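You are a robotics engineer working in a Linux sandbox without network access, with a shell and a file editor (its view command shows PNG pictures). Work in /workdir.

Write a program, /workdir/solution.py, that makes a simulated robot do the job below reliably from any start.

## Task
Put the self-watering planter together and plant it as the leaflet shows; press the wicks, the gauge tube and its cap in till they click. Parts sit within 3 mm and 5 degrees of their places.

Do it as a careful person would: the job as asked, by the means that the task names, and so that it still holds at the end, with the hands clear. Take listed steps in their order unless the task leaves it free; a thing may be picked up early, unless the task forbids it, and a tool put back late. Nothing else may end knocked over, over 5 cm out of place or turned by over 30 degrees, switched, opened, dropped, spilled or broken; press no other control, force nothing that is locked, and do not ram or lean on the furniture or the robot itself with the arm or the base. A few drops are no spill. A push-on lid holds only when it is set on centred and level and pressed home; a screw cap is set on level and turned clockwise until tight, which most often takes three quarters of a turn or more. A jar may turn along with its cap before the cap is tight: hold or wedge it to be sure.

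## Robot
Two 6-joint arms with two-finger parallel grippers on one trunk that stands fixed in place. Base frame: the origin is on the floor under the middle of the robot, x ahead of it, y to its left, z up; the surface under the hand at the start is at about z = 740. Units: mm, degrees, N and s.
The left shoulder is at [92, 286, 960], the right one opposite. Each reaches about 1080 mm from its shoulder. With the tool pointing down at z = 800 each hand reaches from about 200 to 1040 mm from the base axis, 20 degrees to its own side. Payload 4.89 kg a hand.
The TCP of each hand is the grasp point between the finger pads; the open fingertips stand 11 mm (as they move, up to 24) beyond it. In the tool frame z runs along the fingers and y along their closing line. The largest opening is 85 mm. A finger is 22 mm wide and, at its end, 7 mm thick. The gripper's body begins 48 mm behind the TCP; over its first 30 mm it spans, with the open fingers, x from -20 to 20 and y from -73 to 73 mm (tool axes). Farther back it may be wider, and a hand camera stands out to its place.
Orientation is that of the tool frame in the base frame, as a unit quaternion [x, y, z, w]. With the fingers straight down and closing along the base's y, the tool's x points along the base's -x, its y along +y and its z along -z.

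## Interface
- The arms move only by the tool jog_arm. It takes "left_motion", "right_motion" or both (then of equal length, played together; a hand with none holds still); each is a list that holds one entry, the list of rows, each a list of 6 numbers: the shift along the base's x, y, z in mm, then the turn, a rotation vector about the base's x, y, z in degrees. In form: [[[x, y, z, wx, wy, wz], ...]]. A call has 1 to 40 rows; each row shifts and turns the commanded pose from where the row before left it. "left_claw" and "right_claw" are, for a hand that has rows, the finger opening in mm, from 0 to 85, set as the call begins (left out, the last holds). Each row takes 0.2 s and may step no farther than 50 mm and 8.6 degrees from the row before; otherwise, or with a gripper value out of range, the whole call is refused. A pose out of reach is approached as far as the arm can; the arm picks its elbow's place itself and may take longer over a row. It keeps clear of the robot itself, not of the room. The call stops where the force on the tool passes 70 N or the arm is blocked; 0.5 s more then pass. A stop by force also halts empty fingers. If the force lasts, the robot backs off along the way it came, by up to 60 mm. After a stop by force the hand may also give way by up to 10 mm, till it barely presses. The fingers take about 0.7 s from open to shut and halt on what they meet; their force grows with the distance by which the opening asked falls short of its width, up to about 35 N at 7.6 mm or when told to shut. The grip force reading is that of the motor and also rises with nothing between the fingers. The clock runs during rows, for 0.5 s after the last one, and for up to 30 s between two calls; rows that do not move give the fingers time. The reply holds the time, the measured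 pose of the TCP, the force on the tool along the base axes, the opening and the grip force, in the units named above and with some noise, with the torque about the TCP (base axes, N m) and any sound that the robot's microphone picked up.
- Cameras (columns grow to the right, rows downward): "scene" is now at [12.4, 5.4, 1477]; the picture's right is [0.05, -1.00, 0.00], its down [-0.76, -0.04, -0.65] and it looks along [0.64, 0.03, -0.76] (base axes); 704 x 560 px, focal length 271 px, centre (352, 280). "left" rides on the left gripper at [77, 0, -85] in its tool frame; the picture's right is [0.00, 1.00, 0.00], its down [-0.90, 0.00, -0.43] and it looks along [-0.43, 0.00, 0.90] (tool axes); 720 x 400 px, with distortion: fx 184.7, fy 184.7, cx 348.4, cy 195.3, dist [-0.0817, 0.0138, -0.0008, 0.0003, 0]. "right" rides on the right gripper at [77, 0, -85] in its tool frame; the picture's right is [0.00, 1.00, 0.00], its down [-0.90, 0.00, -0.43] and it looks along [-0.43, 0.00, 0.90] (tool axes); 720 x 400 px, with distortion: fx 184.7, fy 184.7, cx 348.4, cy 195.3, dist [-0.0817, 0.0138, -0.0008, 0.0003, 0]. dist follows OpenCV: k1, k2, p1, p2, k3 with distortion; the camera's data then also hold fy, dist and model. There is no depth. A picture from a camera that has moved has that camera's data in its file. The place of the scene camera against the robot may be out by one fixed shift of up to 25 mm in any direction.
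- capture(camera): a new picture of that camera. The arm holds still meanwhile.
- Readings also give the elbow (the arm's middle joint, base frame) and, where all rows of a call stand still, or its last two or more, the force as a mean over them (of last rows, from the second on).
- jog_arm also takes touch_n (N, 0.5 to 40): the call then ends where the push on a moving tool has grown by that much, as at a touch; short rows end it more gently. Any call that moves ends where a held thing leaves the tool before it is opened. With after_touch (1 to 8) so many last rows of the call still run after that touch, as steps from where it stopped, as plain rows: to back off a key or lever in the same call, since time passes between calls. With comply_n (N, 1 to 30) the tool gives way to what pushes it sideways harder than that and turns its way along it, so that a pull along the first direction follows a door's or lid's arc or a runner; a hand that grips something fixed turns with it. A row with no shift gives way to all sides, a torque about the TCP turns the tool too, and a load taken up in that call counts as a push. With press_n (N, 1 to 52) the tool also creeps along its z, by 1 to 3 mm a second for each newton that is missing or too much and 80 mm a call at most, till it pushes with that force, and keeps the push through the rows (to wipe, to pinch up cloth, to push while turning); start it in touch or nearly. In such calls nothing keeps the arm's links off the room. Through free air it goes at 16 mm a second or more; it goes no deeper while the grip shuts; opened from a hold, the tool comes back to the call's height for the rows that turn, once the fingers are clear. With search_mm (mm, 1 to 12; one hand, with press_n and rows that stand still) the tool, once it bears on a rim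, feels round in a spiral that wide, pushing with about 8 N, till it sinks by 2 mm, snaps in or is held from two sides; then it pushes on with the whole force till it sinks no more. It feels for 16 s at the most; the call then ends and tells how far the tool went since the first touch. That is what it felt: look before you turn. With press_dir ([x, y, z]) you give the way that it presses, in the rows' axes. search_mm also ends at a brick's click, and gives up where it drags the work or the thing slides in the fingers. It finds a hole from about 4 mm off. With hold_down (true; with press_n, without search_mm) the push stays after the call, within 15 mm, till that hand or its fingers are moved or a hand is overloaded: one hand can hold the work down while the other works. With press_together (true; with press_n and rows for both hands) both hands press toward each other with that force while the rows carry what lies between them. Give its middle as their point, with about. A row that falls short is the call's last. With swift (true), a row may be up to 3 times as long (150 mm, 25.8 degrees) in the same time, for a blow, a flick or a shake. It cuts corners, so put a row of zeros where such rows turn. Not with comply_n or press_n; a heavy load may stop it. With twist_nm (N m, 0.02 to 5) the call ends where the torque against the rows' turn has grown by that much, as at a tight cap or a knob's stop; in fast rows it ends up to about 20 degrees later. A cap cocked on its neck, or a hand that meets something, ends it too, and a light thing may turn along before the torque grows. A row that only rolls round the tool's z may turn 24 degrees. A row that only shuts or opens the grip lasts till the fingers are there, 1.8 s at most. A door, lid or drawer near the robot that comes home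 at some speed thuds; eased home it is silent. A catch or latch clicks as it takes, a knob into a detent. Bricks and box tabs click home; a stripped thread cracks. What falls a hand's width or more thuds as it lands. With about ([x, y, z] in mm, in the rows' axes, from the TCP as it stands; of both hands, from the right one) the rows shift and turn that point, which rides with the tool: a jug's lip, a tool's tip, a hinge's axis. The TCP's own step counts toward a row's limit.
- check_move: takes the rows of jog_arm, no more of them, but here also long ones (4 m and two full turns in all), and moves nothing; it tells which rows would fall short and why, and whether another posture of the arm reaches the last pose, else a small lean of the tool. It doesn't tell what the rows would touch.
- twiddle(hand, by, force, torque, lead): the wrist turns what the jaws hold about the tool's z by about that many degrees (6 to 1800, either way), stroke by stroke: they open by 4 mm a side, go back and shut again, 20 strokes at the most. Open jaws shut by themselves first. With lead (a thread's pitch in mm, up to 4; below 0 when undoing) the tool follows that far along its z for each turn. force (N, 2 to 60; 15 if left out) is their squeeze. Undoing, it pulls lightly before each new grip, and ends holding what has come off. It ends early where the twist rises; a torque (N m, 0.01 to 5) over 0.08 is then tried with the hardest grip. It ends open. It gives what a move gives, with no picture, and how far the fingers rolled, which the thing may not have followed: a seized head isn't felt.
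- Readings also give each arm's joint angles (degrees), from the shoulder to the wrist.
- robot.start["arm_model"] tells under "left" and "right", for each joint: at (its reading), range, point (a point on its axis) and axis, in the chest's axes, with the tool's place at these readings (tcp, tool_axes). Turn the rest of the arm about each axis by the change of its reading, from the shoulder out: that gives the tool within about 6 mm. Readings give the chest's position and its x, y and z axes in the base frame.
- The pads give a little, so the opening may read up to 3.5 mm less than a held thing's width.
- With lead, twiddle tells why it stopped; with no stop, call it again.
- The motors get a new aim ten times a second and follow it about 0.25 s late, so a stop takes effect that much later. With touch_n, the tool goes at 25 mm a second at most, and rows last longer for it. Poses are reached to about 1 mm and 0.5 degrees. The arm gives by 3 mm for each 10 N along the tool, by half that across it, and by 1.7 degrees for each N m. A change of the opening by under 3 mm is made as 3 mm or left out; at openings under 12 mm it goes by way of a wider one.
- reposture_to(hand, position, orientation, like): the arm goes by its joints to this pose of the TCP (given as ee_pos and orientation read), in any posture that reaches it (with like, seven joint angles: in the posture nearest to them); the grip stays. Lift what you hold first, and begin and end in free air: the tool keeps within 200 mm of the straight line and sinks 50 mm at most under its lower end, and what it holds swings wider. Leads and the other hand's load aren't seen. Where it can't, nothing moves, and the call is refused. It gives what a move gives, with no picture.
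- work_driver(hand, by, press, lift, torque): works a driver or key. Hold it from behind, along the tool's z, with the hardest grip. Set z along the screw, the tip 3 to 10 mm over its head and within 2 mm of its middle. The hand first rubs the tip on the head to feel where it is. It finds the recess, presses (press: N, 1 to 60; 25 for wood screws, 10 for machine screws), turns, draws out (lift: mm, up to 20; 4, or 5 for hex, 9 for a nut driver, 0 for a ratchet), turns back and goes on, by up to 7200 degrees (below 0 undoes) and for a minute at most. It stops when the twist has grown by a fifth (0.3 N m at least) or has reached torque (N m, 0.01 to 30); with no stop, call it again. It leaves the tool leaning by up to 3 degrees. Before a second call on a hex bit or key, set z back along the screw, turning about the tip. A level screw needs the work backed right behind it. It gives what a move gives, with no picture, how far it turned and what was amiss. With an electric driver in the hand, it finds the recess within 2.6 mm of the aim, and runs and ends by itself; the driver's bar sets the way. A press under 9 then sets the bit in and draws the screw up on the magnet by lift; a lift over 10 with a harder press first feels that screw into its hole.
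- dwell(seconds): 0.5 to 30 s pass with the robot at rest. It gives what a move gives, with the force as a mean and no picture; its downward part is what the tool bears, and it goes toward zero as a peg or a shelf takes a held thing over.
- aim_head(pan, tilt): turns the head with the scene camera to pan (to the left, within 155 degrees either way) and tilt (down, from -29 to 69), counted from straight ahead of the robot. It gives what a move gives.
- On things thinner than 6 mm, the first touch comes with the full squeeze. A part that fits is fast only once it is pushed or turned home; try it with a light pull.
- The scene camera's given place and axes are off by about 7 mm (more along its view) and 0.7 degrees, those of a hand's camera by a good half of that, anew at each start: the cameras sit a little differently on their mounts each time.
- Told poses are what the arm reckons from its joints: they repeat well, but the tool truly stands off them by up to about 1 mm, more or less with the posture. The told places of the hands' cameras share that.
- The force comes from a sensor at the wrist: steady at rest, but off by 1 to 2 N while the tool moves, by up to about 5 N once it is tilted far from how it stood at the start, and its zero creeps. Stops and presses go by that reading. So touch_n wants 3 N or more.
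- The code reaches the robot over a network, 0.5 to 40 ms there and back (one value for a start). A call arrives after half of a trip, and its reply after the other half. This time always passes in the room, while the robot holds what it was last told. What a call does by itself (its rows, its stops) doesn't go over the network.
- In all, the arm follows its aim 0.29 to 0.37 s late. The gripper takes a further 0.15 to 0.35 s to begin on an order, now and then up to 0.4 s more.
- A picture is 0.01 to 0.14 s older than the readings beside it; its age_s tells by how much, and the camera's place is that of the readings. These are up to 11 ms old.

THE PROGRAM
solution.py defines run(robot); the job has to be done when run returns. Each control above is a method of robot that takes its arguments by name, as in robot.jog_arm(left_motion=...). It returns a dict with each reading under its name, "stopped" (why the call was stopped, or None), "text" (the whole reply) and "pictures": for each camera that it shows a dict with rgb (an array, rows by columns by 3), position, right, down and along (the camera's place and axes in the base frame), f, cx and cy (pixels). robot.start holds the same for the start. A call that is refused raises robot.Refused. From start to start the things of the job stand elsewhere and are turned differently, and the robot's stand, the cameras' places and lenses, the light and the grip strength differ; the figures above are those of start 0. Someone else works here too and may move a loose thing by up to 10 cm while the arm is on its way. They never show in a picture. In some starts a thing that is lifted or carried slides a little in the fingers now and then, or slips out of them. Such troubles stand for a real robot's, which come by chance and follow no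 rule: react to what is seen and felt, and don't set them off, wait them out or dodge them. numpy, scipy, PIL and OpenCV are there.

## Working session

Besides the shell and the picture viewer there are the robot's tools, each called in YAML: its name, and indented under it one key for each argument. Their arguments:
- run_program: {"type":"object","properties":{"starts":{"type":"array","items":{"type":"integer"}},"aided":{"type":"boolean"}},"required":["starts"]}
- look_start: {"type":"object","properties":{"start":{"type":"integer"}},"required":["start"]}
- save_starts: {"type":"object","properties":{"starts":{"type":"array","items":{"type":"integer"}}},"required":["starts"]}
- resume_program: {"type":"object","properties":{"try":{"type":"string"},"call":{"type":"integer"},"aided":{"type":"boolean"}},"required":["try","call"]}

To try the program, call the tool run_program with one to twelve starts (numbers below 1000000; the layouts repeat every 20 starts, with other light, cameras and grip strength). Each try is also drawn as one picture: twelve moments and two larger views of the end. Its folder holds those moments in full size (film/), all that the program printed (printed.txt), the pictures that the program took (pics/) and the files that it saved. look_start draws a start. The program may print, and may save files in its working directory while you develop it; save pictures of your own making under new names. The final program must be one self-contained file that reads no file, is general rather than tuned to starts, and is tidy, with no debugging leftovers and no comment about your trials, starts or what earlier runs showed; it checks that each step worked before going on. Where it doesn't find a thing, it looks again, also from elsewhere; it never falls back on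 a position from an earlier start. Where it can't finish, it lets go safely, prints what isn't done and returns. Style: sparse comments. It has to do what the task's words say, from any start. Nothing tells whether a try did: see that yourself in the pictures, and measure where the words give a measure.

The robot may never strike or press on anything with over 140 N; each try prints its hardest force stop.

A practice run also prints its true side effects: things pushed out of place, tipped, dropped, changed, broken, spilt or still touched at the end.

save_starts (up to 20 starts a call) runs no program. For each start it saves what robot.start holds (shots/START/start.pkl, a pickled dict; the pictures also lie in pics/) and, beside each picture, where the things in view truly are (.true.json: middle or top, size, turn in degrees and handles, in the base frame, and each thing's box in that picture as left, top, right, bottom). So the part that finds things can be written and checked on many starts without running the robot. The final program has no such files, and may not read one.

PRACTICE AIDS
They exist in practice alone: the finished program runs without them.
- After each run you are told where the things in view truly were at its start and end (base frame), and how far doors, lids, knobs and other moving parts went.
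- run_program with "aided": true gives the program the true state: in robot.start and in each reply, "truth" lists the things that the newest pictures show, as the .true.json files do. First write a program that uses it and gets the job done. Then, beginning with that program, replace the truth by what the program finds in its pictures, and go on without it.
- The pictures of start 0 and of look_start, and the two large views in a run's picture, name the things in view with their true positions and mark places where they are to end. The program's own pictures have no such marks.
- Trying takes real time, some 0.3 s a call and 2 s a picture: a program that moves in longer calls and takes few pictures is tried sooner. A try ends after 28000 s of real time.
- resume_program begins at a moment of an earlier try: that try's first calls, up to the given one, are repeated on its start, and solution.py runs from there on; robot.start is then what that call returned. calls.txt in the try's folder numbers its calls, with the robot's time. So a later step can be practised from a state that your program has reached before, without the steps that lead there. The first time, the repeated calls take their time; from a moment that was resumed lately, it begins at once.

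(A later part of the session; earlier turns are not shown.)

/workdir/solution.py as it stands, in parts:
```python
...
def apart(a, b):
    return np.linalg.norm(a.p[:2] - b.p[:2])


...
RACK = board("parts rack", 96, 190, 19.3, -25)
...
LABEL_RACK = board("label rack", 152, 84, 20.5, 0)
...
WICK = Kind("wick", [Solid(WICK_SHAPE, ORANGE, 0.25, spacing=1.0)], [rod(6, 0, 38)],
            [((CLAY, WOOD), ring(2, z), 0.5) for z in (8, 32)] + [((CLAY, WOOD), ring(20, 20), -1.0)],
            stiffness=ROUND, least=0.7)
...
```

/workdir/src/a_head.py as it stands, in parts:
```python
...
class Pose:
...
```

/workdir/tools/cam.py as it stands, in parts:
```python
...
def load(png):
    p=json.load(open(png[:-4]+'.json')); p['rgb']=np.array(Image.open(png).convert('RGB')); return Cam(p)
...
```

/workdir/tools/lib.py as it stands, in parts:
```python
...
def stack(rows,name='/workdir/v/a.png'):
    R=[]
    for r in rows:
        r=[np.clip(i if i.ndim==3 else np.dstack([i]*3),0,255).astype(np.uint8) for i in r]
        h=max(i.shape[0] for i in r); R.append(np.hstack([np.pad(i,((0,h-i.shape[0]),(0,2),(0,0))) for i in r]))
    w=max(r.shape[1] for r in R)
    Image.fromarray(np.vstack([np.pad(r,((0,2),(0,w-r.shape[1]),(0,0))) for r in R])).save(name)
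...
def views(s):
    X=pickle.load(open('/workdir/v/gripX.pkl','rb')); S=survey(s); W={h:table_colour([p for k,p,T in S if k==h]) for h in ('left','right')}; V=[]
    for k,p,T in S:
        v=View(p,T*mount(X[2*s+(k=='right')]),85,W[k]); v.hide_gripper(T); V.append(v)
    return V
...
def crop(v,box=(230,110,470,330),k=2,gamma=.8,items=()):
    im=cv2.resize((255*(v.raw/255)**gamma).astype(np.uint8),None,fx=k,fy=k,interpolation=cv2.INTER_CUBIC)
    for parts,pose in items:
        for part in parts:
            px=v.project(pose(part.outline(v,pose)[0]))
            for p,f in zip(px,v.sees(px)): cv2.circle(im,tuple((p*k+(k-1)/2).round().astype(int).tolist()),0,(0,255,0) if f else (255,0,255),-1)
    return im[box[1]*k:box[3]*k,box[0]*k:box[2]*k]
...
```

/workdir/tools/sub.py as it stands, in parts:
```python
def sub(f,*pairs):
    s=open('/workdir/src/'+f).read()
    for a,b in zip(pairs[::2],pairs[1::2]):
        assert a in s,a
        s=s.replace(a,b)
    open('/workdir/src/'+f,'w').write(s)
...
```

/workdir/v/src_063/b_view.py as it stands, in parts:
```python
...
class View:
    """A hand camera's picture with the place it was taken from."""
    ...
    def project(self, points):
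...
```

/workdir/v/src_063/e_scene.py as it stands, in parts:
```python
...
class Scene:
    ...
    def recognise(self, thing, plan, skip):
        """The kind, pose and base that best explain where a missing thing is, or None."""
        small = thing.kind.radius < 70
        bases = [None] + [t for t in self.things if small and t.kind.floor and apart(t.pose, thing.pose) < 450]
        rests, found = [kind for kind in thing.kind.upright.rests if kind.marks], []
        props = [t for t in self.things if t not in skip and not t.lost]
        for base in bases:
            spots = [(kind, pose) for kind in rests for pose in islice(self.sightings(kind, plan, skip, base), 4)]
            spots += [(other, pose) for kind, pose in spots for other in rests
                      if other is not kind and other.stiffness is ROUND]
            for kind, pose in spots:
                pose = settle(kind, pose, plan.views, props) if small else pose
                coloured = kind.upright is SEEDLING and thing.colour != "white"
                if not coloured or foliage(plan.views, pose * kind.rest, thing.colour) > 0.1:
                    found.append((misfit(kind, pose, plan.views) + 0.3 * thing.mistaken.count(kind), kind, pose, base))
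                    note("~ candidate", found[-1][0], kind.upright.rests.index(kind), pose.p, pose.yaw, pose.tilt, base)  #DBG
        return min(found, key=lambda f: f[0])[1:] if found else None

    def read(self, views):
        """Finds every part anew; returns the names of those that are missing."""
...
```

run_program:
  starts: [181,188]
  aided: true

```text
start 181: the program ran to its end; ended at 1437 s after 769 calls; force stops 0; side effects: none; picture: runs/065_start181/film.png
truly, at the start (base frame, mm): stoneware trough middle [579.0, 26.0, 777.0], turned 138.0 degrees; planter deck middle [834.0, 11.0, 752.0], turned -89.0 degrees; gauge float middle [824.0, 350.0, 799.0], turned 180.0 degrees; mesh basket middle [552.0, 279.0, 762.0], turned -99.0 degrees; green shamrock seedling middle [681.0, -241.0, 790.0], turned 86.0 degrees; green plant label middle [826.0, -370.0, 769.0], turned -99.0 degrees; mesh basket middle [456.0, 348.0, 762.0], turned 67.0 degrees; pink cyclamen seedling middle [1016.0, -333.0, 792.0], turned -82.0 degrees; pink plant label middle [869.0, -377.0, 769.0], turned -99.0 degrees; mesh basket middle [725.0, 246.0, 762.0], turned 170.0 degrees; purple shamrock seedling middle [636.0, -346.0, 790.0], turned 161.0 degrees; purple plant label middle [882.0, -298.0, 769.0], turned -99.0 degrees; mesh basket middle [720.0, 386.0, 762.0], turned -152.0 degrees; white cyclamen seedling middle [486.0, -359.0, 792.0], turned -142.0 degrees; white plant label middle [838.0, -291.0, 769.0], turned -99.0 degrees; clay wick middle [875.0, 424.0, 764.0], turned 180.0 degrees
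truly, at the end (base frame, mm): stoneware trough middle [579.0, 25.0, 777.0], turned 138.0 degrees; planter deck middle [579.0, 25.0, 818.0], turned 138.0 degrees; gauge float middle [459.0, 116.0, 802.0], turned 165.0 degrees; mesh basket middle [508.0, 73.0, 805.0], turned 170.0 degrees; green shamrock seedling middle [674.0, -76.0, 837.0], turned 101.0 degrees; green plant label middle [709.0, -36.0, 839.0], turned 138.0 degrees; mesh basket middle [675.0, -75.0, 805.0], turned 81.0 degrees; pink cyclamen seedling middle [617.0, -27.0, 839.0], turned -47.0 degrees; pink plant label middle [653.0, 13.0, 839.0], turned 139.0 degrees; mesh basket middle [619.0, -26.0, 805.0], turned 79.0 degrees; purple shamrock seedling middle [563.0, 22.0, 837.0], turned 162.0 degrees; purple plant label middle [599.0, 62.0, 839.0], turned 138.0 degrees; mesh basket middle [564.0, 22.0, 805.0], turned 103.0 degrees; white cyclamen seedling middle [509.0, 70.0, 839.0], turned -35.0 degrees; white plant label middle [542.0, 111.0, 839.0], turned 138.0 degrees; gauge tube middle [459.0, 116.0, 806.0], turned 151.0 degrees
Trouble: the pink label dropped into its slot and may stand askew.

start 188: the program ran to its end; ended at 605 s after 349 calls; force stops 0; side effects: sw wick1 on the floor; picture: runs/065_start188/film.png
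truly, at the start (base frame, mm): stoneware trough middle [702.0, 21.0, 777.0], turned -92.0 degrees; planter deck middle [835.0, 11.0, 752.0], turned -89.0 degrees; gauge float middle [820.0, 354.0, 799.0], turned 173.0 degrees; mesh basket middle [496.0, 293.0, 762.0], turned -128.0 degrees; green shamrock seedling middle [971.0, -243.0, 790.0], turned -157.0 degrees; green plant label middle [842.0, -328.0, 769.0], turned -92.0 degrees; mesh basket middle [495.0, 87.0, 762.0], turned -97.0 degrees; pink cyclamen seedling middle [583.0, -187.0, 792.0], turned -95.0 degrees; pink plant label middle [886.0, -329.0, 769.0], turned -92.0 degrees; mesh basket middle [710.0, 267.0, 762.0], turned 177.0 degrees; purple shamrock seedling middle [650.0, -299.0, 790.0], turned -80.0 degrees; purple plant label middle [889.0, -249.0, 769.0], turned -92.0 degrees; mesh basket middle [705.0, 355.0, 762.0], turned 93.0 degrees; white cyclamen seedling middle [751.0, -363.0, 792.0], turned -14.0 degrees; white plant label middle [845.0, -248.0, 769.0], turned -92.0 degrees; clay wick middle [878.0, 423.0, 764.0], turned 173.0 degrees
truly, at the end (base frame, mm): stoneware trough middle [702.0, 21.0, 777.0], turned -92.0 degrees; planter deck middle [835.0, 11.0, 752.0], turned -89.0 degrees; gauge float middle [820.0, 353.0, 799.0], turned 174.0 degrees; mesh basket middle [496.0, 293.0, 762.0], turned -128.0 degrees; green shamrock seedling middle [971.0, -243.0, 790.0], turned -157.0 degrees; green plant label middle [842.0, -328.0, 769.0], turned -92.0 degrees; mesh basket middle [495.0, 87.0, 762.0], turned -97.0 degrees; pink cyclamen seedling middle [583.0, -187.0, 792.0], turned -95.0 degrees; pink plant label middle [886.0, -329.0, 769.0], turned -92.0 degrees; mesh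 basket middle [710.0, 267.0, 762.0], turned 177.0 degrees; purple shamrock seedling middle [650.0, -299.0, 790.0], turned -80.0 degrees; purple plant label middle [889.0, -249.0, 769.0], turned -92.0 degrees; mesh basket middle [705.0, 355.0, 762.0], turned 93.0 degrees; white cyclamen seedling middle [751.0, -363.0, 792.0], turned -14.0 degrees; white plant label middle [845.0, -248.0, 769.0], turned -92.0 degrees; clay wick middle [719.0, 159.0, 767.0], turned -31.0 degrees
Trouble: the wick lies otherwise than it did.
Trouble: the wick lies otherwise than it did.
Trouble: could not take the wick.
Trouble: the wick lies otherwise than it did.
Trouble: the wick lies otherwise than it did.
Trouble: the wick lies otherwise than it did.
Trouble: the wick lies otherwise than it did.
Trouble: no way to take the wick.
Not done: wick 3, wick 4, deck, tube, float, cap, basket 1, basket 2, basket 3, basket 4, green seedling, pink seedling, purple seedling, white seedling, green label, pink label, purple label, white label
```

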